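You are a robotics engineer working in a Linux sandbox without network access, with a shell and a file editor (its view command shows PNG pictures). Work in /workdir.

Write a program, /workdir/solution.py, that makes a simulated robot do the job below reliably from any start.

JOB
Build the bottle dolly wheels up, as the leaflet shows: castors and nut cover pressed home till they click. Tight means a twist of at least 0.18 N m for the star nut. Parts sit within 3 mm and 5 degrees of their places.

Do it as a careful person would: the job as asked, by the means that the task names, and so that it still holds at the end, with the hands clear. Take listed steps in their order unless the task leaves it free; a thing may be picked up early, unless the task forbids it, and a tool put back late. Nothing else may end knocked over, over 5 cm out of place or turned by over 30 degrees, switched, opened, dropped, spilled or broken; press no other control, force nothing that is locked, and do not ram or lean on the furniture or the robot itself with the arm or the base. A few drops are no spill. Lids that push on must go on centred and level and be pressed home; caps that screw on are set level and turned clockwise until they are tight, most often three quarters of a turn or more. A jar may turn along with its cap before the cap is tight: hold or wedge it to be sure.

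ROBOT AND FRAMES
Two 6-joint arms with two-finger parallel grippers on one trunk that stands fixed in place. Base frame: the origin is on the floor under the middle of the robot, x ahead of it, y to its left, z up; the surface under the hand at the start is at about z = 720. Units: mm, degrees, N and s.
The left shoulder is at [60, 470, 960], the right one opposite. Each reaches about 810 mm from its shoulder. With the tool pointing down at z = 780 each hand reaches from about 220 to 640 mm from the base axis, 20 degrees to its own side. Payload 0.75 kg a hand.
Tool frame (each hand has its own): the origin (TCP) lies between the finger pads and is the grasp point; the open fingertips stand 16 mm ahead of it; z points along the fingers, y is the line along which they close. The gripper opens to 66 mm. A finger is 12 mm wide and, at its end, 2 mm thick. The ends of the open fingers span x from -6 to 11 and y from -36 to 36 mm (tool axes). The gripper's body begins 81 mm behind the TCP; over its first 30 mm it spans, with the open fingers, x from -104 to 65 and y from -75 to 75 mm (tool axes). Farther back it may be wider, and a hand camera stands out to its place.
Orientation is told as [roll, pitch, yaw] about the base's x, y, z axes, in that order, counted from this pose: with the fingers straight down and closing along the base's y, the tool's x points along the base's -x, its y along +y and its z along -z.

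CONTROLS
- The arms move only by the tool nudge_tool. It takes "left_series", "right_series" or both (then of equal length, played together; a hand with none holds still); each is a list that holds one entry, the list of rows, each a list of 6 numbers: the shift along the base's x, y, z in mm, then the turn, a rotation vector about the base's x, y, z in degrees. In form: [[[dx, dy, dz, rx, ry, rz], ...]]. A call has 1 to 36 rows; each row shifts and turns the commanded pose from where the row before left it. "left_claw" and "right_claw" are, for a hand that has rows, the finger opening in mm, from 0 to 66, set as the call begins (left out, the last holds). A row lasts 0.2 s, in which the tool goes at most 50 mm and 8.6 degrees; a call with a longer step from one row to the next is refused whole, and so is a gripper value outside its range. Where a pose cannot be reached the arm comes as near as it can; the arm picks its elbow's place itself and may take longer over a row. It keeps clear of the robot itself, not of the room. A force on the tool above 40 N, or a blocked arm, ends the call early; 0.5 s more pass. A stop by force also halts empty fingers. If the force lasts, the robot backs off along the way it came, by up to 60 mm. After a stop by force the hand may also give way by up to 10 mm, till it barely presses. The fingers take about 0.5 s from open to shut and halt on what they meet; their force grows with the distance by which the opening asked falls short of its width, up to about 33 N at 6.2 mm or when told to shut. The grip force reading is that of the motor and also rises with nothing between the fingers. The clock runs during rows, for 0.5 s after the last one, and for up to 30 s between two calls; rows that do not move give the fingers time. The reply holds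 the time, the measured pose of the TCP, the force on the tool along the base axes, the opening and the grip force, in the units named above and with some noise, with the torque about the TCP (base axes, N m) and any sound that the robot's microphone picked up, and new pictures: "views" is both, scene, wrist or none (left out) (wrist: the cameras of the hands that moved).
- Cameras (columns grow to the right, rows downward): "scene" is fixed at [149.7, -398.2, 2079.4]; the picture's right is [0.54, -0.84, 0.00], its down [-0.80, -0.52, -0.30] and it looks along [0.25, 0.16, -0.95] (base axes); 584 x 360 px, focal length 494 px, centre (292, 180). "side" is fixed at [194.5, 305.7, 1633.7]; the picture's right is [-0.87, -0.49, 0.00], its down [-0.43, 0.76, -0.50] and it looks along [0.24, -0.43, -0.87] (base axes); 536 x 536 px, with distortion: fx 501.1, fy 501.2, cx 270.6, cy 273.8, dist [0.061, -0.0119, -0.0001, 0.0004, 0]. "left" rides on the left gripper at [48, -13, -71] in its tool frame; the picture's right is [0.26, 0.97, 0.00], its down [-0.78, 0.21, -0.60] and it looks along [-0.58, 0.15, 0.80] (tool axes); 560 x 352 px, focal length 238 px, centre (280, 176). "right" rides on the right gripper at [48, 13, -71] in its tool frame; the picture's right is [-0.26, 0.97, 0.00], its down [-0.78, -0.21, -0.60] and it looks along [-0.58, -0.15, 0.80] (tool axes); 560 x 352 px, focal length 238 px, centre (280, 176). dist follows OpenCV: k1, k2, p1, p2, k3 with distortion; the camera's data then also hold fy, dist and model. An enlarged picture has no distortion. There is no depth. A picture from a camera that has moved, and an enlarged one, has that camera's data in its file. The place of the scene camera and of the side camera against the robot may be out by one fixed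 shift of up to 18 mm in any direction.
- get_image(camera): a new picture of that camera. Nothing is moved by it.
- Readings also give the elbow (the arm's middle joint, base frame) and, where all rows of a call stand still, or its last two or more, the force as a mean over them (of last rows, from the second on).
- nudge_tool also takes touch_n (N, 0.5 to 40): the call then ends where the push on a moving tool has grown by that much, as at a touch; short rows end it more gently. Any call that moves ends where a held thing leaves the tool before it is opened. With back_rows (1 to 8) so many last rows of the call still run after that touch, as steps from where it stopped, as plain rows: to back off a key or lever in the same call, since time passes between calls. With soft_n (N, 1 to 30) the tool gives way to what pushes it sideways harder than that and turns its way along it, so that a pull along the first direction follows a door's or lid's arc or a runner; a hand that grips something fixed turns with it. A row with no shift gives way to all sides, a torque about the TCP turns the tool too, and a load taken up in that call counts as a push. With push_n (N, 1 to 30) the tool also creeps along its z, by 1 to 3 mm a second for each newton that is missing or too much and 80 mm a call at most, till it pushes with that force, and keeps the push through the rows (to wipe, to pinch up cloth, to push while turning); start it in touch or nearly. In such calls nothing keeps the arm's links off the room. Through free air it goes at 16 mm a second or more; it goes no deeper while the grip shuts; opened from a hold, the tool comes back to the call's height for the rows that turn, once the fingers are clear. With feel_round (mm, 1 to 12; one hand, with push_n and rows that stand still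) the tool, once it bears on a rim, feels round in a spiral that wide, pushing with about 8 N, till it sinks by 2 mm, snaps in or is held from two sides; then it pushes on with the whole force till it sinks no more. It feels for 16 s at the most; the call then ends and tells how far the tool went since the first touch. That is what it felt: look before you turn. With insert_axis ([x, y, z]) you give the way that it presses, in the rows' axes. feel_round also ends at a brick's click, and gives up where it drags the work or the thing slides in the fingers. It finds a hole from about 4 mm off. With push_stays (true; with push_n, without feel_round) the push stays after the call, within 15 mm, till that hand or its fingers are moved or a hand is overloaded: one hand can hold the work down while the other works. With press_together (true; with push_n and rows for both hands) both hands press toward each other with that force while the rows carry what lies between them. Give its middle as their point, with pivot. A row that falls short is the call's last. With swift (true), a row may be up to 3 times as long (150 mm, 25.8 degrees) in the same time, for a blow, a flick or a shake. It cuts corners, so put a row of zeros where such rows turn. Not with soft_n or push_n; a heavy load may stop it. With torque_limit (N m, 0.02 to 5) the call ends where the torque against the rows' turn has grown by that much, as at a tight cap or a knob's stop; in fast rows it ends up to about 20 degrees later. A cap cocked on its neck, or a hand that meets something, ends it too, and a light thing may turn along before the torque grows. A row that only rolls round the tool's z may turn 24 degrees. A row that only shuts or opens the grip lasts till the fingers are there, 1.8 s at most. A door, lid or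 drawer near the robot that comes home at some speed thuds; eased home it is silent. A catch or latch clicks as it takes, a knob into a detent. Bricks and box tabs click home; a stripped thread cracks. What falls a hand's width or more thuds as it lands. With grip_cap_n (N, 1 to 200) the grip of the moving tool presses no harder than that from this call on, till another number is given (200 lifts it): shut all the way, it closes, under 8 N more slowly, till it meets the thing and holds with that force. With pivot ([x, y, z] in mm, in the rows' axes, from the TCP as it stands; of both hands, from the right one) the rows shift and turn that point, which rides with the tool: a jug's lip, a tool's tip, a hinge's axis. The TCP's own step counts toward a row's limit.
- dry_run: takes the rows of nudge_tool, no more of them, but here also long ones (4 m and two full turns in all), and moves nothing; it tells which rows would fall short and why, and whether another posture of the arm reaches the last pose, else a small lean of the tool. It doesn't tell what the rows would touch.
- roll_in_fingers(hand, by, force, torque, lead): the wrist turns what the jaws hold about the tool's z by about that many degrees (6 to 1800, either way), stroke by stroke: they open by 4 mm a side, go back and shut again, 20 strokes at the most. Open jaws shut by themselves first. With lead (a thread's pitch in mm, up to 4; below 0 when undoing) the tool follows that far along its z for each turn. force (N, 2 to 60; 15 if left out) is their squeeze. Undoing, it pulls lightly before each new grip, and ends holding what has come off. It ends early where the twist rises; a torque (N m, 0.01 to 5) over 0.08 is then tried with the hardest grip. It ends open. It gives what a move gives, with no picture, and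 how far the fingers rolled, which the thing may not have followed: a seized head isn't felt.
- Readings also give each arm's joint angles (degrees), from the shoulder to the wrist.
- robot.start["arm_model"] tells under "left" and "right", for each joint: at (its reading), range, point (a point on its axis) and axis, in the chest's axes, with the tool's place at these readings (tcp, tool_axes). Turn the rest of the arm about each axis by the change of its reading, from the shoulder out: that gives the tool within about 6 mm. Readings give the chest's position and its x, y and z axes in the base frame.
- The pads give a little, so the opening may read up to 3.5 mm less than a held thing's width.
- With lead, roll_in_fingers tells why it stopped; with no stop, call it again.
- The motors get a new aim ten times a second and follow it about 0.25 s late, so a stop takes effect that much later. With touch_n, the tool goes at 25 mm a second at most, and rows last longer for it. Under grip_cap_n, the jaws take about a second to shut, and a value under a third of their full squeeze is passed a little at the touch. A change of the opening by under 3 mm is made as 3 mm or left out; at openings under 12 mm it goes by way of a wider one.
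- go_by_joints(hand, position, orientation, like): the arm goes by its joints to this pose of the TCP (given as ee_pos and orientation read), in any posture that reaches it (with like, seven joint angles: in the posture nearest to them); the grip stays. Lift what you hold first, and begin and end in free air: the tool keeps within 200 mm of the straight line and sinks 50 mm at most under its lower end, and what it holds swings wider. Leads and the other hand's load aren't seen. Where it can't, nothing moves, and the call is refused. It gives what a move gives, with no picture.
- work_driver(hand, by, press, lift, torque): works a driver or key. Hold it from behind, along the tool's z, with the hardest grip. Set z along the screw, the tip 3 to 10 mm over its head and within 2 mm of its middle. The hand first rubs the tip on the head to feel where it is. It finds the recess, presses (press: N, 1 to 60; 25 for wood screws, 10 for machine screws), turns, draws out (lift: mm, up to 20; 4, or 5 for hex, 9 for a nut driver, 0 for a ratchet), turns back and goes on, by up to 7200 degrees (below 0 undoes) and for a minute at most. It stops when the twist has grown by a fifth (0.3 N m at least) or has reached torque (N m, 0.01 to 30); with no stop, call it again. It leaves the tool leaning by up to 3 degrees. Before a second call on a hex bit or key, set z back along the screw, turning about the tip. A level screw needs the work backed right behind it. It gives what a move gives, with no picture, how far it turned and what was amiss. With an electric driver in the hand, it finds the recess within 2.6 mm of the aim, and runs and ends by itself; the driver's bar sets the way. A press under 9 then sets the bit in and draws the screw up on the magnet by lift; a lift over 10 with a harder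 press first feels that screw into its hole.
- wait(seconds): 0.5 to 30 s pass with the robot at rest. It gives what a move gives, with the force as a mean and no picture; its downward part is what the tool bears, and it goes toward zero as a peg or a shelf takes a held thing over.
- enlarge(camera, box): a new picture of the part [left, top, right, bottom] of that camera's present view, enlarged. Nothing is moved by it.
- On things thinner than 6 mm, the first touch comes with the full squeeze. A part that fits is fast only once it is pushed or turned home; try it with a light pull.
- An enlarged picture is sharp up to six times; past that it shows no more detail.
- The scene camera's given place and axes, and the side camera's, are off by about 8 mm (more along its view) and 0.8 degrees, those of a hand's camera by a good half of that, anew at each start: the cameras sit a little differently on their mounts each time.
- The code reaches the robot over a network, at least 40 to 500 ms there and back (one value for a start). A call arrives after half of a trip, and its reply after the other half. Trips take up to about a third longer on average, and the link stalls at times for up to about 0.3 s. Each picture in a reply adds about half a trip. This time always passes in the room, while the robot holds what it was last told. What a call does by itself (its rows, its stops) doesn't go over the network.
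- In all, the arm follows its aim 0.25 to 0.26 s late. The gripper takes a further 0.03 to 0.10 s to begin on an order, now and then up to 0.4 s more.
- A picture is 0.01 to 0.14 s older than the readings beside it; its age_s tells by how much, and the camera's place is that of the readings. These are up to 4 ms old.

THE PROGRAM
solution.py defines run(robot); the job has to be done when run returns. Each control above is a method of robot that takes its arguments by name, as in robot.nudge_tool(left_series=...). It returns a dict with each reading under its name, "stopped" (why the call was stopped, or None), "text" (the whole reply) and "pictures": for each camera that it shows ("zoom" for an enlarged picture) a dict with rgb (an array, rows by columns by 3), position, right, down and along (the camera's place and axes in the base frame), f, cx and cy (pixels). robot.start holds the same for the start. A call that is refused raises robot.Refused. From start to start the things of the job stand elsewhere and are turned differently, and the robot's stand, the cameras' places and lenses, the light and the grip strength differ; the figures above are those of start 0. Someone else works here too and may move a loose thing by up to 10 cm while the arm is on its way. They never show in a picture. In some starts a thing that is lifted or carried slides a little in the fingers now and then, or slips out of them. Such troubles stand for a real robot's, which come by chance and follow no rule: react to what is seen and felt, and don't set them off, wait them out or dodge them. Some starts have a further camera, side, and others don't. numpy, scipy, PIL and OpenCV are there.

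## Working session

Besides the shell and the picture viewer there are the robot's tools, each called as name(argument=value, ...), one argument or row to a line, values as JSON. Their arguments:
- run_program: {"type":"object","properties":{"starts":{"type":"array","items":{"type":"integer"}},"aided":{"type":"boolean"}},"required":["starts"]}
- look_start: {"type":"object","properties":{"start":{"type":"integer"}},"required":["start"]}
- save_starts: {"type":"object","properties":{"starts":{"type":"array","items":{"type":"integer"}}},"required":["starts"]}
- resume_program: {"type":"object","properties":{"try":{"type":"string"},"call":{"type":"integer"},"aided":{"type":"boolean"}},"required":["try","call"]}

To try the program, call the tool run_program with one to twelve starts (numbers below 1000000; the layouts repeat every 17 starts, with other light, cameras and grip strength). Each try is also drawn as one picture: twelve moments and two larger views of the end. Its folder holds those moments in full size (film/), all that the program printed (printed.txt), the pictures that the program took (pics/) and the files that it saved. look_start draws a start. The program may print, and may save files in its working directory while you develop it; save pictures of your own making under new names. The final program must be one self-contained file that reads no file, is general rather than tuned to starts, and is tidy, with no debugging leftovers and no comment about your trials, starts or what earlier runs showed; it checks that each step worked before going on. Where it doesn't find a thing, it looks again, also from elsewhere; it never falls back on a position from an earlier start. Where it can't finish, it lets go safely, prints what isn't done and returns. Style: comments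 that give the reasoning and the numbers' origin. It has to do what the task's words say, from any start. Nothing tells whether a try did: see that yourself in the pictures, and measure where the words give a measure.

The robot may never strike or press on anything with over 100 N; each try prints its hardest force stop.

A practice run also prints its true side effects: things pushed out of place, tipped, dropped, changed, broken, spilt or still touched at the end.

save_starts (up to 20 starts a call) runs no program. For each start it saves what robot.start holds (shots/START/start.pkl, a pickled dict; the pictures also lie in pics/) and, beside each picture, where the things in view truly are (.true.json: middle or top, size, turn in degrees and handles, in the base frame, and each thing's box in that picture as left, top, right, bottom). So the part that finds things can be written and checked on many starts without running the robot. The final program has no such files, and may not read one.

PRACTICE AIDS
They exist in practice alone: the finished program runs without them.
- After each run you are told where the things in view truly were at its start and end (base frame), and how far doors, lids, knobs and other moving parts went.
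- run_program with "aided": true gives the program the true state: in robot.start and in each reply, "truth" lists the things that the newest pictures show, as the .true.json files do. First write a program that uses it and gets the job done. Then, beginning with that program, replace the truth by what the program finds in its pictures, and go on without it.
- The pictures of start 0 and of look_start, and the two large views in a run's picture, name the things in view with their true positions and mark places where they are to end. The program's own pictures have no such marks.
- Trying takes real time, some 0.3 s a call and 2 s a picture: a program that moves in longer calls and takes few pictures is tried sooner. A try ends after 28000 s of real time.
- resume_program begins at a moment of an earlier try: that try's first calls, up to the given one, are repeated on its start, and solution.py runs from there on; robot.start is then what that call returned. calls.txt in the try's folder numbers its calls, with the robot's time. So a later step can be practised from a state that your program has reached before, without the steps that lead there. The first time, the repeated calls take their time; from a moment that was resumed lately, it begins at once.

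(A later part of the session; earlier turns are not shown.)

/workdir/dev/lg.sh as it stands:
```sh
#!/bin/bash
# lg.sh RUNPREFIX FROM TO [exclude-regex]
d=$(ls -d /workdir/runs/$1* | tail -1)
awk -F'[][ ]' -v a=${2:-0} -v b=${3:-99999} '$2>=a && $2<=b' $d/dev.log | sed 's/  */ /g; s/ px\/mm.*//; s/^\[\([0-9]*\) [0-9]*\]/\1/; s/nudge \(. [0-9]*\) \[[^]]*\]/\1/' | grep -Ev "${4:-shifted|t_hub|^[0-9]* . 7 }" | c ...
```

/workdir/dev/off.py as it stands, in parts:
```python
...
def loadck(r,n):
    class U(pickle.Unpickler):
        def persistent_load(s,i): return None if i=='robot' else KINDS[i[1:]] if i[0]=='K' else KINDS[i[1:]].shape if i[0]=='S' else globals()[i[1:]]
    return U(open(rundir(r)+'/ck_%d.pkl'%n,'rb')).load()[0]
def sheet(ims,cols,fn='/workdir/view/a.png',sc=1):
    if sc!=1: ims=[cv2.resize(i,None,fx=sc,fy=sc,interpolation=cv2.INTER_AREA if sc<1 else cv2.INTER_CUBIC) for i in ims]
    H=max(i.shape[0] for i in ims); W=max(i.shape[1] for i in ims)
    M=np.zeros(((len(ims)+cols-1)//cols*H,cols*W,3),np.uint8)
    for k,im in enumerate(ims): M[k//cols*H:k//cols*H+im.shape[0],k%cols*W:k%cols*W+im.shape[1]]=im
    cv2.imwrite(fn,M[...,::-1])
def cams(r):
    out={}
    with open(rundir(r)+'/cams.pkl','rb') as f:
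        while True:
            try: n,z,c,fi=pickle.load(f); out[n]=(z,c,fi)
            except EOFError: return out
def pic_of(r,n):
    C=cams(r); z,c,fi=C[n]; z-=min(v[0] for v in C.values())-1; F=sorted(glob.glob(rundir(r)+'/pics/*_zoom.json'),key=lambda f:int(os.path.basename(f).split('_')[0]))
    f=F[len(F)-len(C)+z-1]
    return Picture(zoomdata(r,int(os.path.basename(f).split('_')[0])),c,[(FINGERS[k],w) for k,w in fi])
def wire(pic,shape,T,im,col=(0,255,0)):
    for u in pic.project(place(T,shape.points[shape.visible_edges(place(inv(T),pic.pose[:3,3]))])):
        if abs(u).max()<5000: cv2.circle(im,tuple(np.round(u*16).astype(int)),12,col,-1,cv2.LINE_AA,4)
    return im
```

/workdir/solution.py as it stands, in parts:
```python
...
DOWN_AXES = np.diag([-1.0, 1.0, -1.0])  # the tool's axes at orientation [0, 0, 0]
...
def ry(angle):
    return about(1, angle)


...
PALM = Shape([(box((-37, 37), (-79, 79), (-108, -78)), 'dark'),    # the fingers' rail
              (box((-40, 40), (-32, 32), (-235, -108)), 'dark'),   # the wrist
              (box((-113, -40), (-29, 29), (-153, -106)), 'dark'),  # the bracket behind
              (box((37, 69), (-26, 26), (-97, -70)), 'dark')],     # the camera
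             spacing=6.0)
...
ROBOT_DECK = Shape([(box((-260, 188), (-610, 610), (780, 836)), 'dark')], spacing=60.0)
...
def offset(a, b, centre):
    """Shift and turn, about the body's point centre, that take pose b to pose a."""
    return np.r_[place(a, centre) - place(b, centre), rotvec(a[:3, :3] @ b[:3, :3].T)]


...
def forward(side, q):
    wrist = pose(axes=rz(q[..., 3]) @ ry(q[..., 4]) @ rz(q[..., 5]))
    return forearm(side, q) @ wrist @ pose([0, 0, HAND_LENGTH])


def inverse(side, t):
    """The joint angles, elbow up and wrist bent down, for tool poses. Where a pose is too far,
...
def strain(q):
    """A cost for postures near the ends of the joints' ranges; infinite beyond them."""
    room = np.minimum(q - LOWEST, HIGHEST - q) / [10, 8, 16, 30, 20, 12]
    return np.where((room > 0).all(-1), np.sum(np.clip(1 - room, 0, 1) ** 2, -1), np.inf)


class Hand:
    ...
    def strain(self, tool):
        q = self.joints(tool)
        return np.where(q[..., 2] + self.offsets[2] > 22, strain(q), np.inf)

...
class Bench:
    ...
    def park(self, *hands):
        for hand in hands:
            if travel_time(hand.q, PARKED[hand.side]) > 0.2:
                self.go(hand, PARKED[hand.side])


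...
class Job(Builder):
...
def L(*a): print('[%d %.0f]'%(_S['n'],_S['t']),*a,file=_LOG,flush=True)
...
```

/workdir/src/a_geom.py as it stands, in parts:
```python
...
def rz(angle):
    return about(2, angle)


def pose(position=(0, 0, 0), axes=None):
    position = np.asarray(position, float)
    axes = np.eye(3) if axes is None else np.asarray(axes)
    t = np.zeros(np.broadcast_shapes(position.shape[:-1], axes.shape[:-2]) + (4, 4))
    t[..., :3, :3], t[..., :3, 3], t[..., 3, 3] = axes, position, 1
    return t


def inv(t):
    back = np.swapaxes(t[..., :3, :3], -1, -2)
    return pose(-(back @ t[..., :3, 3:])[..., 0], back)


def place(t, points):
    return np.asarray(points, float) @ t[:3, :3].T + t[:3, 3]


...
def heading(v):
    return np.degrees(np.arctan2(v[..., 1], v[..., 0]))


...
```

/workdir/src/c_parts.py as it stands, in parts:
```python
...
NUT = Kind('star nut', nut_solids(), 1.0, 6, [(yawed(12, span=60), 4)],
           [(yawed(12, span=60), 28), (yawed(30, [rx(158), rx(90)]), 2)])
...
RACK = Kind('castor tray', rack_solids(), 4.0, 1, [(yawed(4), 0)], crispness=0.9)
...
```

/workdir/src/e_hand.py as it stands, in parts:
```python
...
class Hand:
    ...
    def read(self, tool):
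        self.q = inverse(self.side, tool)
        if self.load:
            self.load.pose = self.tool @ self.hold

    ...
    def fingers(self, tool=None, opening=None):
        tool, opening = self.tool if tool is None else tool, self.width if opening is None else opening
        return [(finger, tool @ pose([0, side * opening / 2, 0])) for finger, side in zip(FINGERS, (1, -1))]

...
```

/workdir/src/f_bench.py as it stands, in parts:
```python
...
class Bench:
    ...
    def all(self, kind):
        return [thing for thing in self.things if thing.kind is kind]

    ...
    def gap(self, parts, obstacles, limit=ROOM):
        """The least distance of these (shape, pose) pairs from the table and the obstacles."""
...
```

View /workdir/view/a.png

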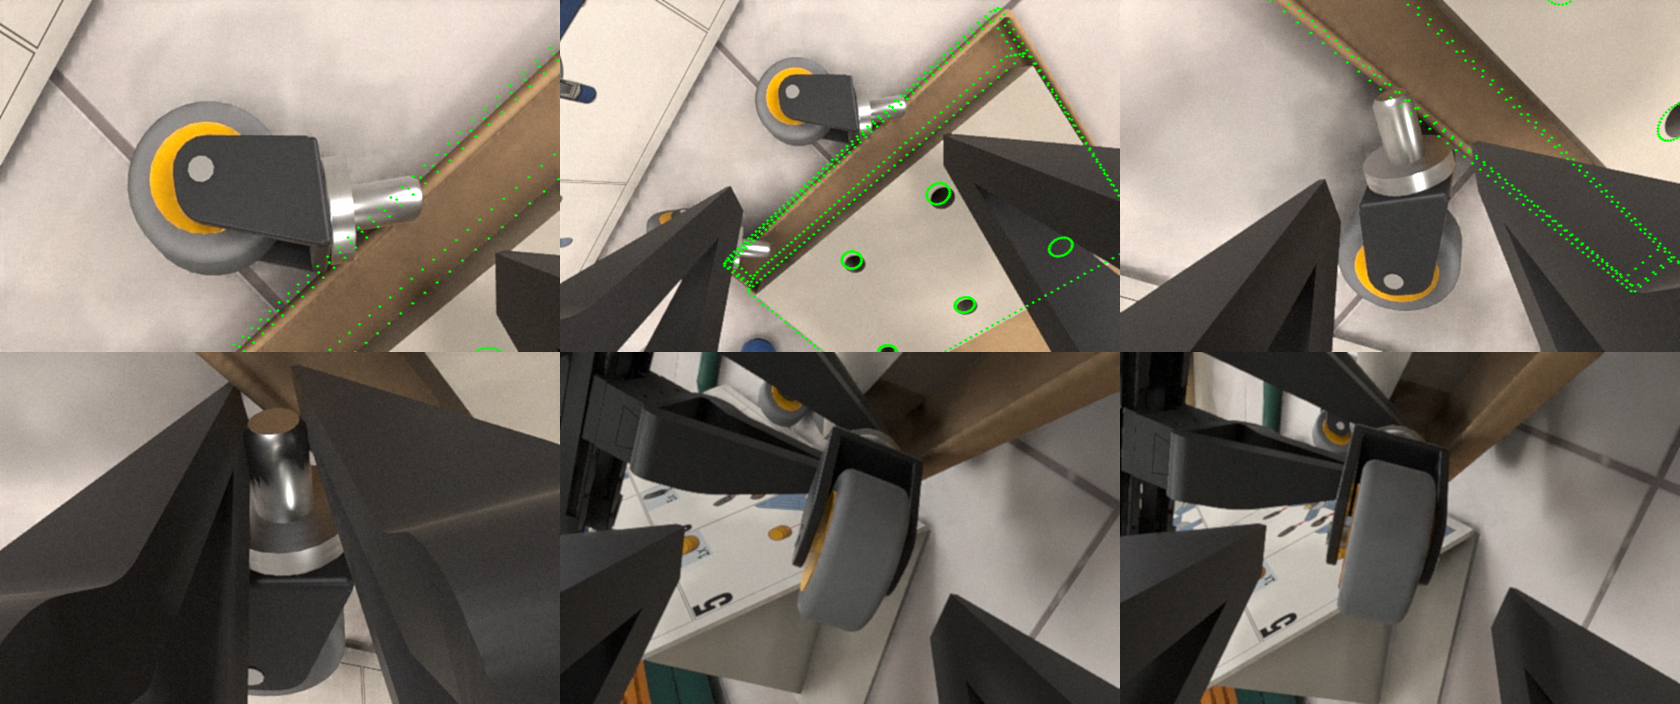

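```bash
cd /workdir; cat > /tmp/a.py <<'E'
exec(open('/workdir/dev/off.py').read())
r='042_start57'; b=loadck(r,634); rack=b.all(RACK)[0]; h=b.right
C=cams(r)
for n in (639,646):
    T=C[n][1]@inv(h.mount); print(n,T.round(2))
raw=np.array([506.6,-393.1,742.3]); 
T646=C[646][1]@inv(h.mount); d=T646[:3,3]-np.array([504.0,-393.5,778.5]); print('offset',d)
T=T646.copy(); T[:3,3]=raw+d
lv=pose([*rack.pose[:2,3],720],rz(heading(rack.pose[:3,0])))
for o in (28,24,20,16,12,10):
    print(o,[ (round(b.gap([f],[(rack.shape,rack.pose)],6),1),round(b.gap([f],[(rack.shape,lv)],6),1)) for f in h.fingers(T,o)])
print(place(T,[[0,5,16],[0,-5,16]]), place(inv(lv),place(T,[[-6,5,16],[6,5,16],[-6,-5,16],[6,-5,16]])))
E
python3 /tmp/a.py; W=150 dev/lg.sh 042_start61 255 330 'shifted|t_hub|^[0-9]* . 7 '
```

```text
639 [[  -0.58   -0.8    -0.16  510.3 ]
 [  -0.81    0.56    0.17 -402.39]
 [  -0.05    0.23   -0.97  797.79]
 [   0.      0.      0.      1.  ]]
646 [[  -0.58   -0.8    -0.17  499.  ]
 [  -0.81    0.56    0.18 -392.34]
 [  -0.05    0.24   -0.97  778.23]
 [   0.      0.      0.      1.  ]]
offset [-5.    1.16 -0.27]
28 [(np.float64(0.5), np.float64(0.8)), (np.float64(2.8), np.float64(2.8))]
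24 [(np.float64(2.1), np.float64(2.4)), (np.float64(3.3), np.float64(3.3))]
20 [(np.float64(3.7), np.float64(3.1)), (np.float64(3.8), np.float64(3.8))]
16 [(np.float64(4.1), np.float64(2.6)), (np.float64(2.2), np.float64(2.3))]
12 [(np.float64(3.3), np.float64(2.2)), (np.float64(0.6), np.float64(0.7))]
10 [(np.float64(3.1), np.float64(1.9)), (np.float64(-0.2), np.float64(-0.1))]
[[ 494.92 -386.28  727.73]
 [ 502.87 -391.83  725.31]] [[154.45 -30.17   8.03]
 [147.51 -39.94   7.44]
 [162.43 -35.68   5.61]
 [155.5  -45.46   5.01]]
255 lined up [ 0.16 -0.51 -2.33 0.09 -0.04 0.32] step [ 0. -0.01 -2.34]
256 fit#115 arm e0.71 w0.69 c0.99 s0.71 [361.5 -59.2 757.6] yaw 147.1 tilt 0.2
257 fit#116 t_dolly e0.81 w0.69 c0.95 s0.16 [433.9 -67.3 746. ] yaw 2.9 tilt 0.0
257 mis [-0.43 2.01 23.57 -0.05 -0.18 0.02]
258 l 5 -> [339.8, -44.4, 755.8] F [-1.6, 5.0, 2.1] M [0.01, -0.05, -0.06] w 29.0 
259 fit#118 arm e0.71 w0.66 c1.00 s0.71 [361.1 -59.1 747.2] yaw 147.0 tilt 0.1
260 fit#119 t_dolly e0.81 w0.79 c0.94 s0.23 [433.1 -66.2 746.3] yaw 2.5 tilt 0.0
260 mis [ 0.05 0.71 12.69 -0.09 0. 0.29]
260 ENTER arm [-2. 1.] True [ 0.05 0.71 12.69 -0.09 0. 0.29]
261 l 5 -> [340.1, -45.1, 742.8] F [0.6, -0.5, 4.2] M [-0.03, -0.22, 0.02] w 29.0 
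261 > slide left
262 l 12 -> [416.5, -18.1, 743.1] F [-6.9, 7.7, 2.8] M [-0.01, -0.07, 0.07] w 29.0 
262 > let_go left
263 l 2 -> [416.6, -18.1, 743.2] F [-1.6, 2.0, -0.3] M [0.05, 0.03, -0.02] w 29.0 
264 l 1 {'left_claw': 45.0} -> [416.7, -18.3, 743.3] F [-1.8, 1.1, -0.1] M [0.06, 0.07, 0.03] w 44.9 
265 l 6 -> [414.6, -13.0, 783.1] F [6.5, -8.4, -1.3] M [-0.02, 0.01, 0.05] w 44.9 
265 > confirm left arm arm
266 fit#121 arm e0.76 w0.74 c0.99 s0.93 [424.1 -41.9 733.8] yaw 99.6 tilt 1.3
267 fit#122 t_dolly e0.83 w0.81 c0.92 s0.50 [469.2 -99.2 746.1] yaw -44.6 tilt 0.0
267 SEATED arm True [ 0.07 0.22 -0.34 -1.03 -0.81 -0.56]
267 STEP add arm 2 211s cpu 5s
267 CHECKPOINT add arm 2 267
267 > swing_dolly
268 l 25 -> [261.4, 637.2, 1065.0] F [2.7, 1.9, 1.3] M [0.04, -0.05, -0.02] w 44.9 
268 > grasp right
269 r 21 {'right_claw': 66.0} -> [466.4, -118.5, 893.5] F [-6.7, -3.8, 0.2] M [0.05, -0.04, 0.01] w 65.7 
270 fit#124 dolly e0.73 w0.65 c0.95 s0.91 [445.2 -76.6 745.1] yaw -44.4 tilt 0.3
273 fit#125 dolly e0.73 w0.68 c0.87 s0.74 [445.1 -76.3 746.4] yaw -44.3 tilt 0.2
275 r 8 -> [438.0, -127.0, 795.0] F [0.4, -0.2, 1.5] M [-0.02, 0.04, -0.02] w 39.7 
276 lined up [ -0.54 1.01 -25.85 -0.05 0.09 -0.2 ] step [ 0.26 0.22 -25.85]
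277 r 5 -> [436.4, -127.8, 766.9] F [0.6, -0.5, 1.1] M [-0.05, 0.04, 0.03] w 39.7 
278 r 1 {'right_claw': 0.0} -> [436.3, -127.8, 766.6] F [2.0, 0.8, 5.4] M [-0.05, 0.21, 0.02] w 12.6 
278 > slide right
279 r 10 -> [436.4, -128.6, 765.5] F [-1.6, -1.7, 5.8] M [0.08, -0.05, 0.19] w 12.6 
279 > let_go right
280 r 3 -> [436.4, -128.5, 765.5] F [-2.8, -2.5, 0.3] M [0.11, 0.04, 0.1] w 12.6 
281 r 1 {'right_claw': 28.6} -> [437.3, -127.2, 765.6] F [1.7, 1.1, 1.1] M [-0.09, 0.0, 0.05] w 28.8 
282 r 6 -> [435.0, -129.1, 805.0] F [-0.9, -0.2, -3.2] M [0.02, -0.06, -0.02] w 28.8 
283 r 5 {'right_claw': 66.0} -> [476.6, -113.1, 897.7] F [-0.7, -0.1, -2.1] M [0.0, -0.08, 0.04] w 65.7 
284 fit#126 dolly e0.28 w0.26 c0.52 s0.89 [478.6 -93.4 746.1] yaw -85.1 tilt 0.7
284 fit#127 dolly e0.63 w0.54 c0.94 s0.93 [455.3 -78.7 746.5] yaw -54.8 tilt 0.5
285 > swing_dolly
285 > grasp right
286 r 3 {'right_claw': 66.0} -> [452.1, -95.9, 898.1] F [7.2, 5.2, 0.2] M [-0.03, 0.07, 0.06] w 65.7 
287 fit#128 dolly e0.63 w0.56 c0.95 s0.94 [454.2 -77.8 744.8] yaw -53.3 tilt 1.0
289 r 16 {'right_claw': 44.0} -> [512.3, -101.4, 799.7] F [-6.8, -6.0, 1.0] M [0.05, 0.02, -0.09] w 43.7 
290 fit#129 dolly e0.00 w0.00 c0.00 s0.00 [-32.7 41.8 25.5] yaw 0.0 tilt 0.0
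290 fit#130 dolly e0.49 w0.27 c0.96 s0.34 [461. -76.9 744. ] yaw -52.3 tilt 2.2
291 fit#131 dolly e0.35 w0.19 c0.81 s0.73 [557.2 -72.9 744.5] yaw 55.0 tilt 0.7
291 SETBACK lost track of the dolly
291 > find_again dolly
291 > search dolly
292 r 22 -> [263.5, -636.5, 1064.9] F [2.8, -1.6, 1.2] M [-0.02, -0.04, -0.07] w 43.7 
294 fit#132 dolly e0.65 w0.59 c0.97 s1.00 [454.4 -78.2 745.4] yaw -53.6 tilt 0.0
294 > swing_dolly
294 > grasp right
295 r 21 {'right_claw': 66.0} -> [476.8, -117.4, 893.1] F [-7.9, -3.5, -0.3] M [0.01, -0.07, 0.07] w 65.7 
296 fit#133 dolly e0.69 w0.62 c0.96 s0.89 [454.2 -78.5 744.7] yaw -53.9 tilt 0.3
298 r 13 {'right_claw': 44.0} -> [510.4, -102.6, 798.0] F [-5.9, -5.5, 2.0] M [-0.02, 0.1, -0.08] w 43.7 
299 fit#134 dolly e0.66 w0.63 c0.97 s0.25 [452. -79.5 748.1] yaw -52.4 tilt 0.9
301 lined up [ 3.93 1.19 -27.34 -0.08 0.37 -0.24] step [ 4.3 1.91 -27.24]
302 r 5 -> [517.3, -97.7, 743.2] F [-6.4, -5.6, 1.0] M [-0.04, 0.07, 0.0] w 43.7 
303 r 1 {'right_claw': 0.0} -> [517.4, -97.2, 743.2] F [-3.0, -2.5, 1.5] M [-0.1, 0.06, -0.02] w 29.0 
303 > slide right
304 r 9 -> [518.9, -145.6, 743.5] F [6.2, 5.4, -2.0] M [0.04, -0.13, 0.12] w 29.0 
304 > let_go right
305 r 2 -> [518.7, -146.9, 743.6] F [-1.7, -1.1, -0.4] M [0.04, -0.05, -0.05] w 29.0 
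306 r 1 {'right_claw': 45.0} -> [519.0, -147.9, 743.6] F [-2.0, -1.5, 0.1] M [-0.07, 0.0, -0.01] w 44.9 
307 r 6 -> [514.3, -152.8, 783.6] F [7.5, 4.0, -2.4] M [0.0, -0.05, 0.01] w 44.9 
308 r 9 {'right_claw': 66.0} -> [484.8, -102.5, 901.1] F [-1.1, -0.5, -2.6] M [0.03, -0.03, 0.05] w 65.9 
309 fit#135 dolly e0.74 w0.67 c0.97 s0.96 [480.2 -91.4 746. ] yaw -88.1 tilt 0.6
311 r 20 -> [267.6, -638.6, 1071.0] F [3.1, -1.6, 2.7] M [0.06, -0.02, -0.03] w 65.9 
311 > grasp left
312 l 20 {'left_claw': 66.0} -> [544.7, 178.8, 844.5] F [-5.3, 3.9, -0.7] M [0.07, 0.02, -0.08] w 65.9 
313 fit#136 arm e0.78 w0.73 c0.99 s0.86 [554.4 155.7 735.9] yaw -82.0 tilt 2.3
315 l 5 {'left_claw': 44.0} -> [547.5, 149.5, 803.1] F [-7.6, 4.8, 0.3] M [-0.08, 0.0, -0.06] w 43.9 
316 fit#137 arm e0.80 w0.74 c0.99 s0.84 [554.8 156. 735.1] yaw -82.0 tilt 2.2
318 lined up [ 0.54 0.74 -24.42 0.14 0.39 -0.28] step [ 0.08 1.34 -24.39]
319 l 5 -> [547.1, 155.4, 744.0] F [-1.4, 0.6, 2.3] M [0.03, 0.04, 0.03] w 43.9 
320 l 1 {'left_claw': 0.0} -> [546.7, 155.7, 743.7] F [-6.8, 4.4, 2.6] M [-0.06, -0.04, 0.08] w 29.0 
321 l 9 -> [546.3, 155.9, 778.6] F [1.8, -1.3, -2.5] M [-0.06, -0.02, 0.04] w 29.0 
322 fit#138 arm e0.72 w0.64 c0.99 s0.62 [552.8 157.3 771.4] yaw -81.2 tilt 2.2
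322 > take_aim left arm
323 TEXT stopped in row 9 (left hand): the held thing left the tool; the commanded pose is now the measured one
323 l 21 -> [444.2, 60.8, 806.0] F [-0.7, -0.4, -0.4] M [0.02, 0.04, -0.03] w 0.0 stopped in row 9 (left hand): the held thing left the tool; the comm
323 SETBACK lost track of the arm
323 > find_again arm
323 > search arm
324 l 22 -> [263.3, 634.5, 1074.2] F [2.5, 0.8, 1.3] M [0.05, -0.04, 0.07] w 0.0 
326 fit#139 arm e0.70 w0.48 c0.98 s0.83 [484.5 80.1 734.9] yaw -129.7 tilt 2.6
326 > grasp left
327 l 19 {'left_claw': 66.0} -> [395.9, 149.5, 840.4] F [-3.5, 3.1, 0.1] M [0.02, -0.02, -0.07] w 65.9 
328 fit#140 arm e0.78 w0.71 c0.99 s0.95 [387.9 132.4 735.7] yaw -81.9 tilt 1.9
330 l 9 {'left_claw': 44.0} -> [384.0, 114.1, 800.5] F [-3.0, 4.3, 1.4] M [-0.01, 0.08, -0.04] w 44.1 
```

```bash
cd /workdir; W=150 dev/lg.sh 042_start61 332 400 'shifted|t_hub|^[0-9]* . 7 |lined'
```

```text
333 l 5 -> [383.3, 115.9, 744.9] F [0.0, -0.4, 0.7] M [0.05, 0.0, 0.05] w 44.1 
334 l 1 {'left_claw': 0.0} -> [383.3, 116.1, 744.6] F [-0.9, -0.3, 6.2] M [0.16, 0.0, -0.03] w 29.0 
335 l 8 -> [382.5, 117.5, 781.7] F [-0.2, 0.2, -3.5] M [-0.05, -0.07, 0.04] w 29.0 
336 fit#142 arm e0.74 w0.73 c0.99 s0.77 [386.6 134.7 772.5] yaw -82.3 tilt 2.2
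336 > take_aim left arm
337 l 20 -> [265.4, 24.9, 789.6] F [3.2, -5.9, -2.3] M [0.06, 0.05, 0.07] w 29.0 
338 fit#143 arm e0.73 w0.70 c0.99 s0.76 [285.2 4.4 781.6] yaw 128.7 tilt 0.2
339 fit#144 t_dolly e0.82 w0.78 c0.97 s0.46 [482.4 -91.7 745.8] yaw -88.5 tilt 0.1
339 mis [-101.14 60.32 47.92 0.07 -0.05 0.46]
340 l 3 -> [367.8, -29.9, 789.3] F [-4.3, 6.9, 1.5] M [0.05, -0.02, 0.04] w 29.0 
345 fit#146 arm e0.72 w0.70 c1.00 s0.76 [385.2 -53.9 756.3] yaw 127.4 tilt 1.0
346 fit#147 t_dolly e0.83 w0.75 c0.95 s0.16 [481.8 -91.9 745.8] yaw -88.7 tilt 0.0
346 mis [-1.1 1.24 22.97 -0.92 -0.34 -0.56]
347 l 5 -> [366.9, -31.7, 756.4] F [-1.1, 2.1, 1.3] M [0.09, 0.01, 0.04] w 29.0 
348 fit#149 arm e0.72 w0.71 c1.00 s0.76 [385.5 -53.8 747.9] yaw 127.5 tilt 1.0
349 fit#150 t_dolly e0.82 w0.74 c0.93 s0.21 [481.8 -91.4 746.1] yaw -89.0 tilt 0.0
349 mis [-0.78 0.6 14.62 -1. -0.25 -0.3 ]
349 ENTER arm [-1.5 0. ] True [-0.78 0.6 14.62 -1. -0.25 -0.3 ]
350 l 6 -> [366.9, -31.9, 742.1] F [-1.5, 1.9, 5.5] M [0.13, 0.02, 0.04] w 29.0 
350 > slide left
351 l 8 -> [416.0, -12.6, 742.8] F [-5.9, 7.4, 1.5] M [-0.04, -0.14, 0.19] w 29.0 
351 > let_go left
352 l 2 -> [416.5, -13.4, 746.2] F [-5.1, 6.9, 0.2] M [-0.01, -0.03, 0.04] w 29.0 
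353 l 1 {'left_claw': 45.0} -> [416.8, -13.9, 746.6] F [-2.0, 4.1, 0.2] M [0.06, 0.06, -0.02] w 44.9 
354 > confirm left arm arm
355 fit#152 arm e0.79 w0.77 c0.99 s1.00 [422.1 -40.1 733.9] yaw 92.7 tilt 1.3
356 fit#153 t_dolly e0.78 w0.71 c0.92 s0.53 [ 479.5 -124.5 746.4] yaw -123.4 tilt 0.0
356 SEATED arm True [ 0.8 0.24 -0.45 -1.1 -0.63 -0.65]
356 STEP add arm 3 206s cpu 10s
356 CHECKPOINT add arm 3 356
356 > swing_dolly
357 l 25 -> [262.5, 635.4, 1067.8] F [3.6, 2.5, 2.0] M [0.03, -0.02, -0.04] w 44.9 
357 > grasp right
358 r 19 {'right_claw': 66.0} -> [487.0, -159.3, 903.0] F [-7.4, -4.1, 0.6] M [-0.05, -0.01, 0.11] w 65.9 
359 fit#155 dolly e0.70 w0.66 c0.93 s0.91 [ 465.2 -114.6 746.3] yaw -122.6 tilt 0.2
361 r 6 {'right_claw': 44.0} -> [480.7, -194.6, 799.1] F [1.1, 0.2, 1.6] M [-0.1, 0.07, 0.08] w 44.1 
362 fit#156 dolly e0.00 w0.00 c0.00 s0.00 [-32.7 24.6 25.5] yaw 0.0 tilt 0.0
362 fit#157 dolly e0.00 w0.00 c0.00 s0.00 [-32.7 24.6 25.5] yaw 0.0 tilt 0.0
363 fit#158 dolly e0.31 w0.15 c0.75 s0.63 [ 561.6 -227.2 745.1] yaw -85.0 tilt 1.3
363 SETBACK lost track of the dolly
363 > find_again dolly
363 > search dolly
364 r 18 -> [264.8, -637.5, 1062.4] F [2.4, -0.9, 2.3] M [-0.02, -0.1, -0.06] w 44.1 
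366 fit#159 dolly e0.66 w0.64 c0.95 s1.00 [ 465. -115.1 745.5] yaw -123.3 tilt 0.0
366 > swing_dolly
366 > grasp right
367 r 19 {'right_claw': 66.0} -> [484.0, -159.2, 900.8] F [-5.8, -3.6, 0.3] M [-0.04, -0.07, 0.02] w 65.9 
368 fit#160 dolly e0.70 w0.66 c0.94 s0.90 [ 465.1 -114.8 746.4] yaw -122.6 tilt 0.3
370 r 6 {'right_claw': 44.0} -> [482.3, -194.5, 802.9] F [2.0, 0.0, 1.4] M [0.0, 0.08, 0.03] w 44.1 
371 fit#161 dolly e0.00 w0.00 c0.00 s0.00 [-32.7 24.6 25.5] yaw 0.0 tilt 0.0
371 fit#162 dolly e0.00 w0.00 c0.00 s0.00 [-32.7 24.6 25.5] yaw 0.0 tilt 0.0
372 fit#163 dolly e0.48 w0.29 c0.96 s0.26 [ 467.7 -121.3 744.4] yaw -120.8 tilt 3.7
372 SETBACK lost track of the dolly
372 > find_again dolly
372 > search dolly
373 r 18 -> [262.6, -637.6, 1060.7] F [3.3, -1.3, 2.4] M [0.02, -0.08, -0.07] w 44.1 
375 fit#164 dolly e0.67 w0.64 c0.95 s1.00 [ 465. -115. 745.5] yaw -123.2 tilt 0.0
375 > swing_dolly
375 > grasp right
376 r 19 {'right_claw': 66.0} -> [486.4, -160.4, 900.7] F [-7.3, -4.8, 0.0] M [-0.05, -0.01, 0.1] w 65.9 
377 fit#165 dolly e0.69 w0.67 c0.94 s0.90 [ 465.2 -114.6 746.3] yaw -122.6 tilt 0.2
379 r 6 {'right_claw': 44.0} -> [479.5, -195.3, 801.4] F [1.5, 0.8, 2.1] M [0.0, 0.07, 0.03] w 44.1 
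380 fit#166 dolly e0.00 w0.00 c0.00 s0.00 [-32.7 24.6 25.5] yaw 0.0 tilt 0.0
380 fit#167 dolly e0.00 w0.00 c0.00 s0.00 [-32.7 24.6 25.5] yaw 0.0 tilt 0.0
381 fit#168 dolly e0.53 w0.30 c0.95 s0.29 [ 468.5 -121.9 744.7] yaw -121.1 tilt 3.3
381 SETBACK lost track of the dolly
381 > find_again dolly
381 > search dolly
382 r 18 -> [265.4, -633.7, 1063.2] F [2.9, -1.7, 2.9] M [-0.02, -0.04, -0.08] w 44.1 
384 fit#169 dolly e0.66 w0.64 c0.95 s1.00 [ 465. -115.1 745.5] yaw -123.2 tilt 0.0
384 > swing_dolly
384 > grasp right
385 r 19 {'right_claw': 66.0} -> [485.6, -158.2, 902.7] F [-6.7, -4.2, 0.5] M [-0.04, -0.04, 0.04] w 65.9 
386 fit#170 dolly e0.69 w0.66 c0.94 s0.91 [ 465.3 -114.5 746.5] yaw -122.7 tilt 0.3
388 r 6 {'right_claw': 44.0} -> [481.0, -194.7, 803.7] F [0.8, 0.9, 1.8] M [-0.01, 0.06, 0.05] w 44.1 
389 fit#171 dolly e0.00 w0.00 c0.00 s0.00 [-32.7 24.6 25.5] yaw 0.0 tilt 0.0
389 fit#172 dolly e0.00 w0.00 c0.00 s0.00 [-32.7 24.6 25.5] yaw 0.0 tilt 0.0
390 fit#173 dolly e0.52 w0.28 c0.95 s0.28 [ 467.8 -121.1 745. ] yaw -121.1 tilt 3.3
390 SETBACK lost track of the dolly
390 > find_again dolly
390 > search dolly
391 r 18 -> [263.5, -638.4, 1060.6] F [3.4, -1.2, 1.7] M [-0.05, -0.01, -0.04] w 44.1 
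393 fit#174 dolly e0.66 w0.63 c0.95 s1.00 [ 465. -115.2 745.5] yaw -123.3 tilt 0.0
393 > swing_dolly
393 > grasp right
394 r 19 {'right_claw': 66.0} -> [486.8, -160.0, 904.0] F [-5.5, -3.0, -0.1] M [-0.02, -0.01, 0.08] w 65.9 
395 fit#175 dolly e0.70 w0.66 c0.94 s0.90 [ 465. -114.6 746.3] yaw -122.6 tilt 0.3
397 r 6 {'right_claw': 44.0} -> [480.0, -194.0, 801.3] F [1.0, -0.1, 1.8] M [0.03, 0.1, 0.03] w 44.1 
398 fit#176 dolly e0.00 w0.00 c0.00 s0.00 [-32.7 24.6 25.5] yaw 0.0 tilt 0.0
398 fit#177 dolly e0.00 w0.00 c0.00 s0.00 [-32.7 24.6 25.5] yaw 0.0 tilt 0.0
399 fit#178 dolly e0.47 w0.20 c0.89 s0.31 [ 469.8 -123.6 744.9] yaw -120.7 tilt 1.6
399 SETBACK lost track of the dolly
399 > find_again dolly
399 > search dolly
400 r 18 -> [261.2, -639.7, 1060.4] F [3.6, -1.6, 2.0] M [-0.03, -0.06, -0.08] w 44.1 
```

View /workdir/runs/042_start61/film.png

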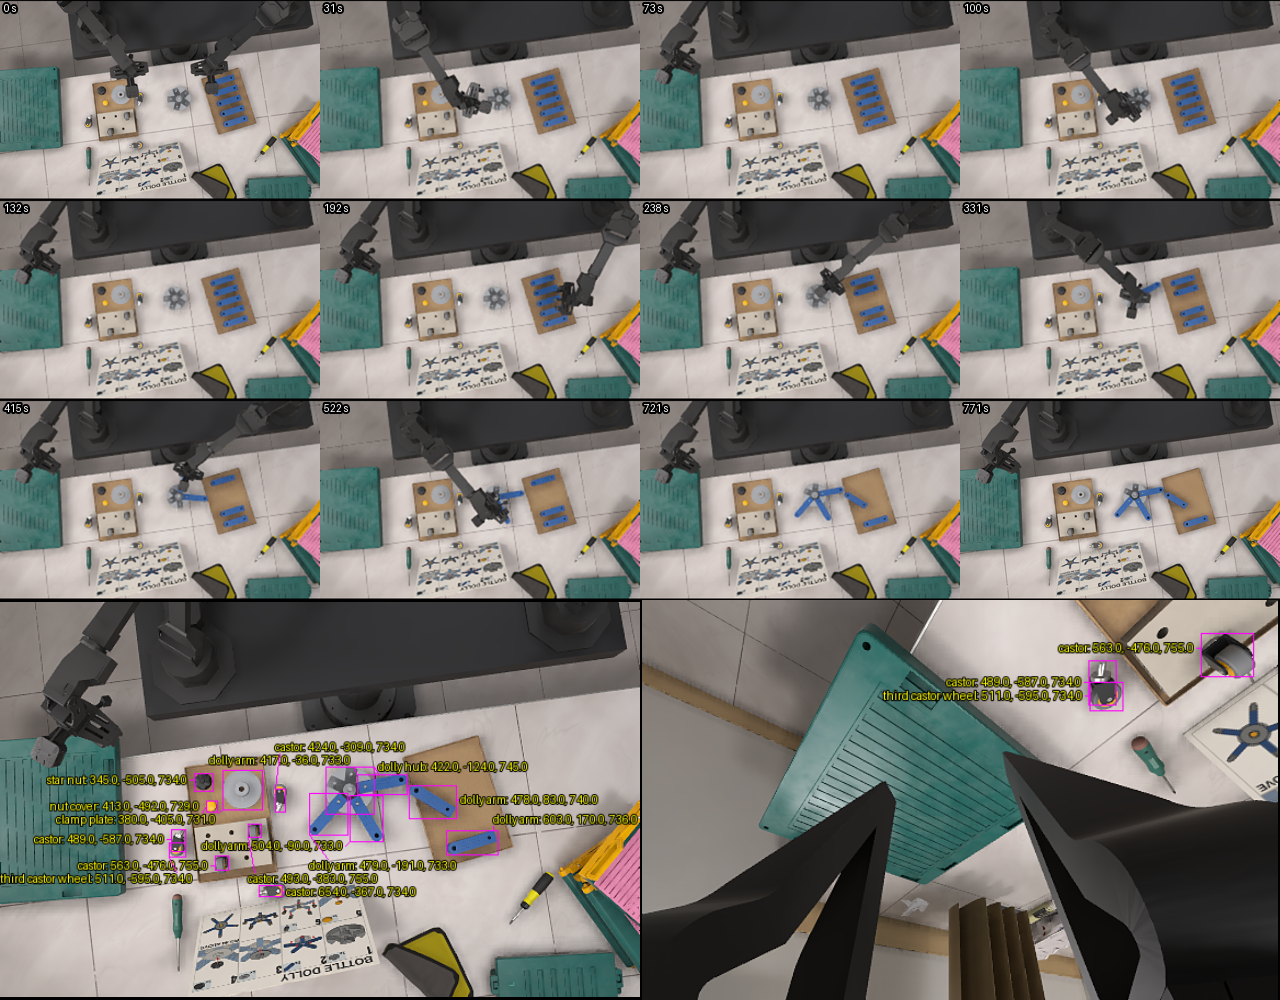

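```bash
cd /workdir; W=190 dev/lg.sh 042_start63 444 466 't_hub'; cat > /tmp/a.py <<'E'
exec(open('/workdir/dev/off.py').read())
r='042_start63'; b=loadck(r,444); h=b.right
nut=b.all(NUT)[0]; print(nut.pose.round(2), b.all(RACK)[0].pose.round(2), h.offsets,h.base)
C=cams(r); ims=[]
for n in sorted(C):
    if 444<n<465:
        p=pic_of(r,n); print(n,(C[n][1]@inv(h.mount)).round(2)[:3].tolist()); ims.append(wire(p,RACK.shape,b.all(RACK)[0].pose,p.rgb.copy()))
sheet(ims,3)
E
python3 /tmp/a.py
```

```text
444 fit#223 t_dolly25 e0.62 w0.53 c0.98 s0.28 [363. -86.8 746.5] yaw 156.8 tilt 0.1
444 SEATED clamp plate True [-0.48 -1.23 -0.18 -0.17 -0.95 -0. ]
444 STEP add clamp plate 1 75s cpu 4s
444 CHECKPOINT add clamp plate 1 444
444 > grasp right
445 r 14 {'right_claw': 66.0} -> [235.4, -450.5, 803.1] F [0.7, 0.5, 2.9] M [-0.08, 0.03, -0.01] w 65.8 
446 fit#225 nut e0.76 w0.75 c0.87 s1.00 [ 200.3 -450.1 737. ] yaw 59.5 tilt 0.9
448 r 24 {'right_claw': 60.0} -> [223.2, -455.2, 793.3] F [-0.1, 0.0, 1.6] M [-0.03, 0.08, -0.02] w 59.8 
449 fit#226 nut e0.53 w0.46 c0.97 s1.00 [ 199.2 -449.8 736.1] yaw 60.5 tilt 0.6
449 fit#227 nut e0.53 w0.46 c0.96 s1.00 [ 199.2 -449.8 736.1] yaw 0.5 tilt 0.6
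450 fit#228 nut e0.66 w0.61 c0.95 s1.00 [ 199.7 -450.1 736.3] yaw 58.9 tilt 0.4
451 r 7 -> [208.2, -455.5, 767.2] F [0.8, -0.7, 2.8] M [0.03, 0.08, 0.01] w 59.8 
452 r 7 -> [209.6, -456.9, 765.4] F [1.4, -0.1, 1.2] M [0.01, 0.03, 0.0] w 59.8 
452 lined up [-10.03 -0.93 -20.7 -0.18 -0.35 -0.49] step [ -9.75 -0.89 -20.84]
453 r 4 -> [209.4, -456.9, 765.0] F [0.4, -0.9, 3.1] M [-0.01, 0.07, 0.01] w 59.8 
453 shifted [-0.2 -0.01 -0.4 -0.01 -0. -0. ]
454 r 4 -> [211.9, -457.2, 782.0] F [-0.2, -0.4, -3.0] M [-0.03, -0.12, -0.03] w 59.8 
454 shifted [ 2.31 0.33 17.1 -0.02 1.22 0.06]
454 SETBACK the fingers did not get round the star nut
454 > grasp right
455 r 21 {'right_claw': 66.0} -> [246.4, -455.2, 822.8] F [0.7, 1.2, 1.8] M [0.01, 0.03, 0.07] w 65.8 
456 fit#229 nut e0.71 w0.70 c0.96 s1.00 [ 200.1 -450. 736.7] yaw 59.7 tilt 0.7
458 r 24 {'right_claw': 60.0} -> [223.6, -456.0, 796.5] F [0.9, -1.0, 1.8] M [-0.04, 0.08, -0.02] w 59.8 
459 fit#230 nut e0.53 w0.46 c0.97 s1.00 [ 199.3 -449.8 735.9] yaw 60.1 tilt 0.4
459 fit#231 nut e0.53 w0.46 c0.97 s1.00 [ 199.4 -449.8 736. ] yaw 60.0 tilt 0.4
460 fit#232 nut e0.65 w0.62 c0.95 s1.00 [ 200. -450.1 736.4] yaw 58.0 tilt 0.4
461 r 7 -> [210.4, -455.8, 766.3] F [1.1, -0.2, 1.5] M [-0.03, 0.03, -0.01] w 59.8 
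462 r 7 -> [209.9, -457.6, 765.2] F [0.8, 0.9, 1.0] M [0.0, 0.09, 0.03] w 59.8 
462 lined up [-10.13 -0.29 -20.44 -0.21 -0.07 -0.29] step [ -9.65 -0.7 -20.65]
463 r 4 -> [209.8, -457.6, 765.2] F [0.5, 0.4, 2.6] M [0.02, 0.07, 0.02] w 59.8 
463 shifted [-0.1 -0. -0. -0. -0. -0. ]
464 r 4 -> [212.4, -457.9, 781.6] F [-0.1, -0.5, -2.9] M [0.0, -0.07, 0.03] w 59.8 
464 shifted [ 2.42 0.32 16.5 -0.01 1.23 0.05]
464 SETBACK the fingers did not get round the star nut
464 > grasp right
465 r 20 {'right_claw': 66.0} -> [248.3, -446.2, 821.9] F [0.2, -0.1, 1.5] M [0.01, 0.1, 0.02] w 65.8 
466 fit#233 nut e0.72 w0.70 c0.95 s1.00 [ 200. -450. 736.7] yaw 60.0 tilt 0.4
[[   0.5    -0.87   -0.    199.15]
 [   0.87    0.5    -0.   -442.7 ]
 [   0.     -0.      1.    723.92]
 [   0.      0.      0.      1.  ]] [[   1.      0.     -0.    307.67]
 [  -0.      1.     -0.   -386.24]
 [   0.      0.      1.    718.28]
 [   0.      0.      0.      1.  ]] [-0.41 -0.02 -0.5   2.99 -0.56 -2.24] [0.   0.   0.52]
446 [[-0.79, -0.39, -0.47, 240.52], [-0.46, 0.89, 0.03, -441.06], [0.4, 0.24, -0.88, 803.45]]
447 [[-0.79, -0.39, -0.47, 240.51], [-0.46, 0.89, 0.03, -441.05], [0.4, 0.24, -0.88, 803.45]]
449 [[0.88, -0.16, -0.44, 227.36], [-0.2, -0.98, -0.04, -446.08], [-0.43, 0.12, -0.9, 793.5]]
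450 [[0.88, -0.16, -0.44, 227.25], [-0.2, -0.98, -0.04, -446.09], [-0.43, 0.13, -0.9, 793.4]]
456 [[-0.79, -0.4, -0.47, 251.77], [-0.46, 0.88, 0.03, -445.51], [0.4, 0.25, -0.88, 823.5]]
457 [[-0.79, -0.39, -0.47, 251.66], [-0.46, 0.89, 0.03, -445.51], [0.41, 0.25, -0.88, 823.39]]
459 [[0.89, -0.15, -0.43, 228.04], [-0.19, -0.98, -0.04, -447.02], [-0.41, 0.11, -0.9, 796.52]]
460 [[0.89, -0.15, -0.43, 227.92], [-0.19, -0.98, -0.04, -447.03], [-0.41, 0.11, -0.9, 796.54]]
```

View /workdir/view/a.png

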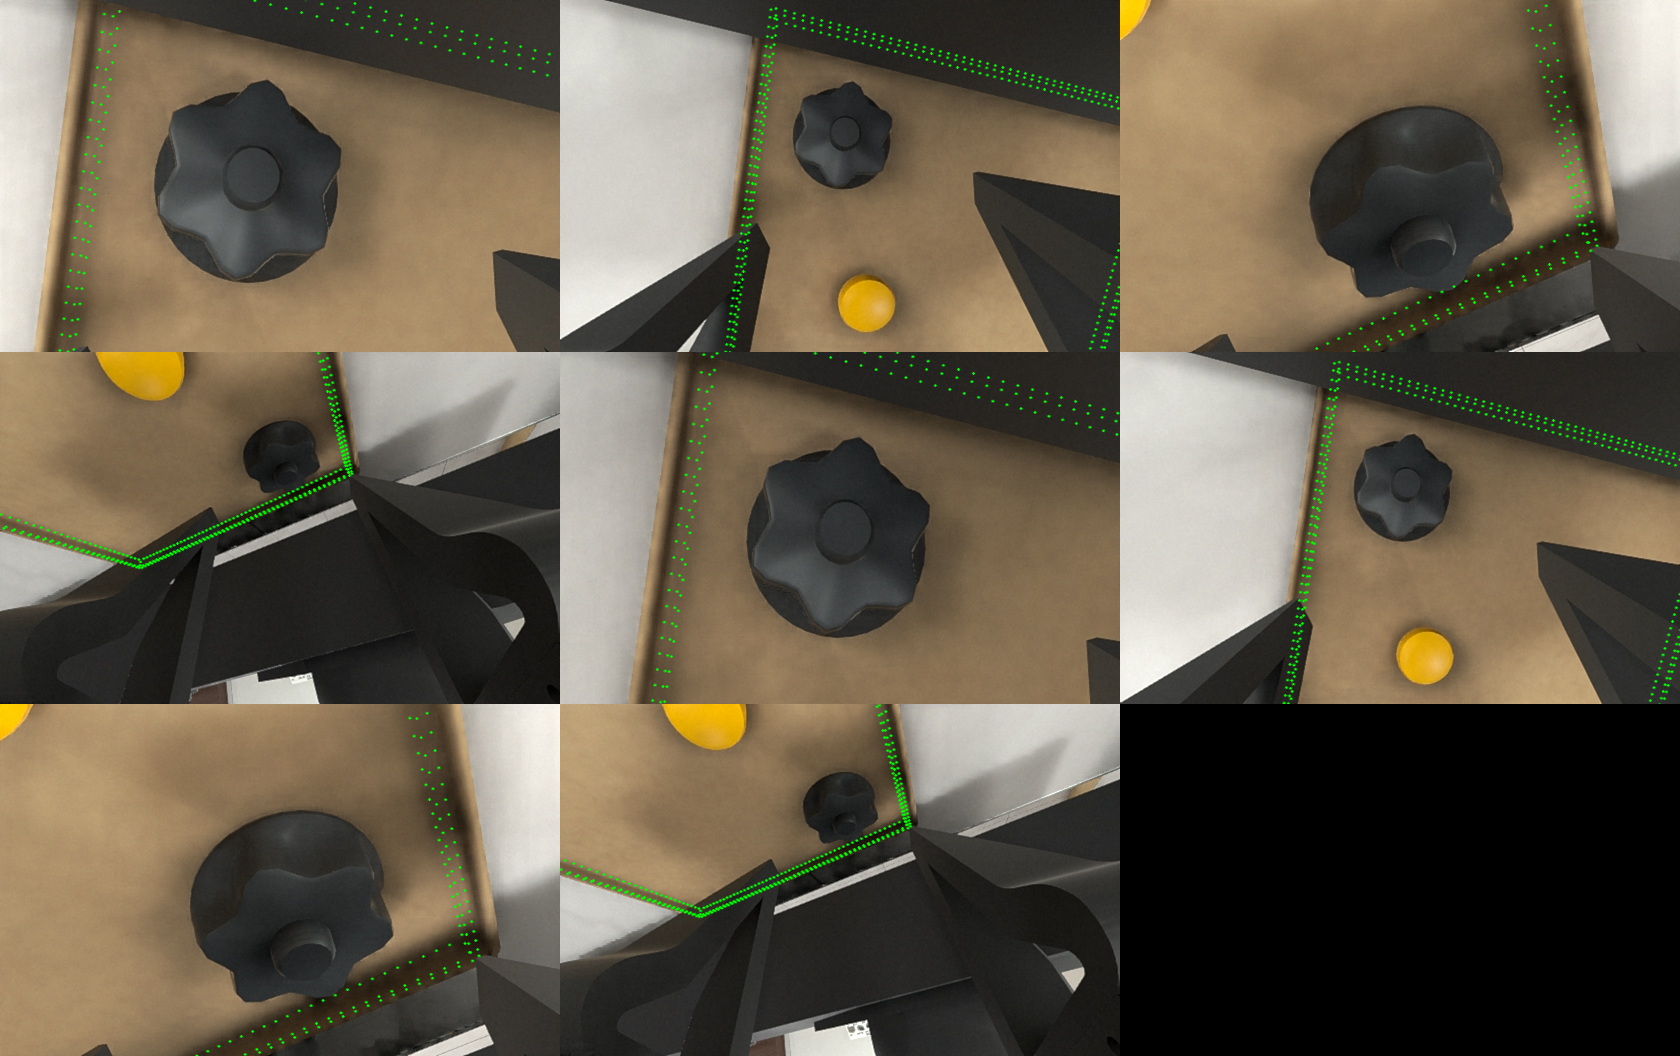

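```bash
cd /workdir; cat dev/build.py; cat > dev/x_keep.py <<'E'
def run(robot):
    b=Job(robot); h=b.right; b.park(h)
    out=[]
    def rows_to(a,bb): return np.round(offset(bb,a,np.zeros(3)),3).tolist()
    here=forward('right',h.aim)
    first=True
    for y,z in ((-450,745),(-400,745),(-450,790),(-450,860),(-250,745)):
      for lean in (0,15,26,40):
        for turn in (0,90,180):
          for op in (66,):
            R=ry(lean)@rz(turn)@DOWN_AXES
            T0=pose([330,y,z],R)
            if not np.isfinite(strain(inverse('right',pose([230,y,z],R)))): continue
            # my model: x at which the gap is 0
            def mygap(x):
                T=pose([x,y,z],R); q=inverse('right',T)
                return b.gap(h.fingers(T,66),[(ROBOT_DECK,pose())],60),b.gap([(PALM,T)],[(ROBOT_DECK,pose())],60)
            b.floor=0
            x0=next((x for x in range(330,120,-1) if min(mygap(x))<0),120)
            T1=pose([x0+50,y,z],R)
            mid=pose([330,y,950],R)
            q0,q1=h.aim,inverse('right',mid)
            P=[forward('right',q0+(q1-q0)*k/3) for k in range(4)]+[pose([x0+90,y,z+60],R),T1]
            rows=[rows_to(a,c) for a,c in zip(P,P[1:])]+[[-2.5,0,0,0,0,0]]*30
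            try: r=robot.dry_run(right_series=[rows])
            except robot.Refused as e: L('REF',e); continue
            if first: L(r.keys()); first=False
            L('CASE',y,z,lean,turn,'x0',x0,np.round(mygap(x0),1),'|',r['text'][:420].replace('\n',' / '))
E
python3 dev/build.py hooks x_keep; tail -3 solution.py
```

```text
import sys,glob
src=''.join(open(f).read() for f in sorted(glob.glob('/workdir/src/*.py')))
for f in sys.argv[1:]: src+=open(f if '/' in f else f'/workdir/dev/{f}.py').read()
open('/workdir/solution.py','w').write(src); compile(src,'solution.py','exec'); print(src.count('\n'),'lines')
2374 lines
            except robot.Refused as e: L('REF',e); continue
            if first: L(r.keys()); first=False
            L('CASE',y,z,lean,turn,'x0',x0,np.round(mygap(x0),1),'|',r['text'][:420].replace('\n',' / '))
```

run_program(
  starts=[63],
  aided=true,
)

```text
start 63: the program ran to its end; ended at 14 s after 38 calls; force stops 0; side effects: none; picture: runs/043_start63/film.png
truly, at the start (base frame, mm): dolly hub middle [290.0, -71.0, 745.0], turned -131.0 degrees; dolly arm middle [229.0, 232.0, 736.0], turned -106.0 degrees; dolly arm middle [282.0, 217.0, 736.0], turned -106.0 degrees; dolly arm middle [336.0, 201.0, 736.0], turned -106.0 degrees; dolly arm middle [390.0, 185.0, 736.0], turned -106.0 degrees; dolly arm middle [444.0, 170.0, 736.0], turned -106.0 degrees; clamp plate middle [234.0, -345.0, 731.0], turned -3.0 degrees; star nut middle [195.0, -455.0, 734.0], turned -90.0 degrees; nut cover middle [271.0, -430.0, 729.0], turned -60.0 degrees; castor middle [343.0, -333.0, 755.0], turned 0.0 degrees; castor middle [477.0, -456.0, 737.0], turned 157.0 degrees; castor middle [343.0, -457.0, 755.0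], turned 0.0 degrees; castor middle [451.0, -307.0, 745.0], turned -50.0 degrees; castor middle [413.0, -426.0, 755.0], turned 0.0 degrees; third castor wheel middle [350.0, -457.0, 778.0], turned to -0.0 degrees (shut 0.0, open 360.0); fifth castor wheel middle [420.0, -426.0, 778.0], turned to -0.0 degrees (shut 0.0, open 360.0)
truly, at the end (base frame, mm): dolly hub middle [290.0, -71.0, 745.0], turned -131.0 degrees; dolly arm middle [229.0, 232.0, 736.0], turned -106.0 degrees; dolly arm middle [282.0, 217.0, 736.0], turned -106.0 degrees; dolly arm middle [336.0, 201.0, 736.0], turned -106.0 degrees; dolly arm middle [390.0, 185.0, 736.0], turned -106.0 degrees; dolly arm middle [444.0, 170.0, 736.0], turned -106.0 degrees; clamp plate middle [234.0, -345.0, 731.0], turned -3.0 degrees; star nut middle [195.0, -455.0, 734.0], turned -90.0 degrees; nut cover middle [271.0, -430.0, 729.0], turned -60.0 degrees; castor middle [343.0, -333.0, 755.0], turned 0.0 degrees; castor middle [477.0, -456.0, 737.0], turned 157.0 degrees; castor middle [343.0, -457.0, 755.0], turned 0.0 degrees; castor middle [451.0, -307.0, 745.0], turned -50.0 degrees; castor middle [413.0, -426.0, 755.0], turned 0.0 degrees; dolly arm tray middle [337.0, 202.0, 726.0], turned -106.0 degrees; third castor wheel middle [350.0, -457.0, 778.0], turned to -0.0 degrees (shut 0.0, open 360.0)
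truly, parts that move: third castor wheel turns from 0 (shut) to 360 (open) degrees: -0 at the start, -0 to -0 on the way, -0 at the end; fifth castor wheel turns from 0 (shut) to 360 (open) degrees: -0 at the start, -0 to -0 on the way, -0 at the end
```

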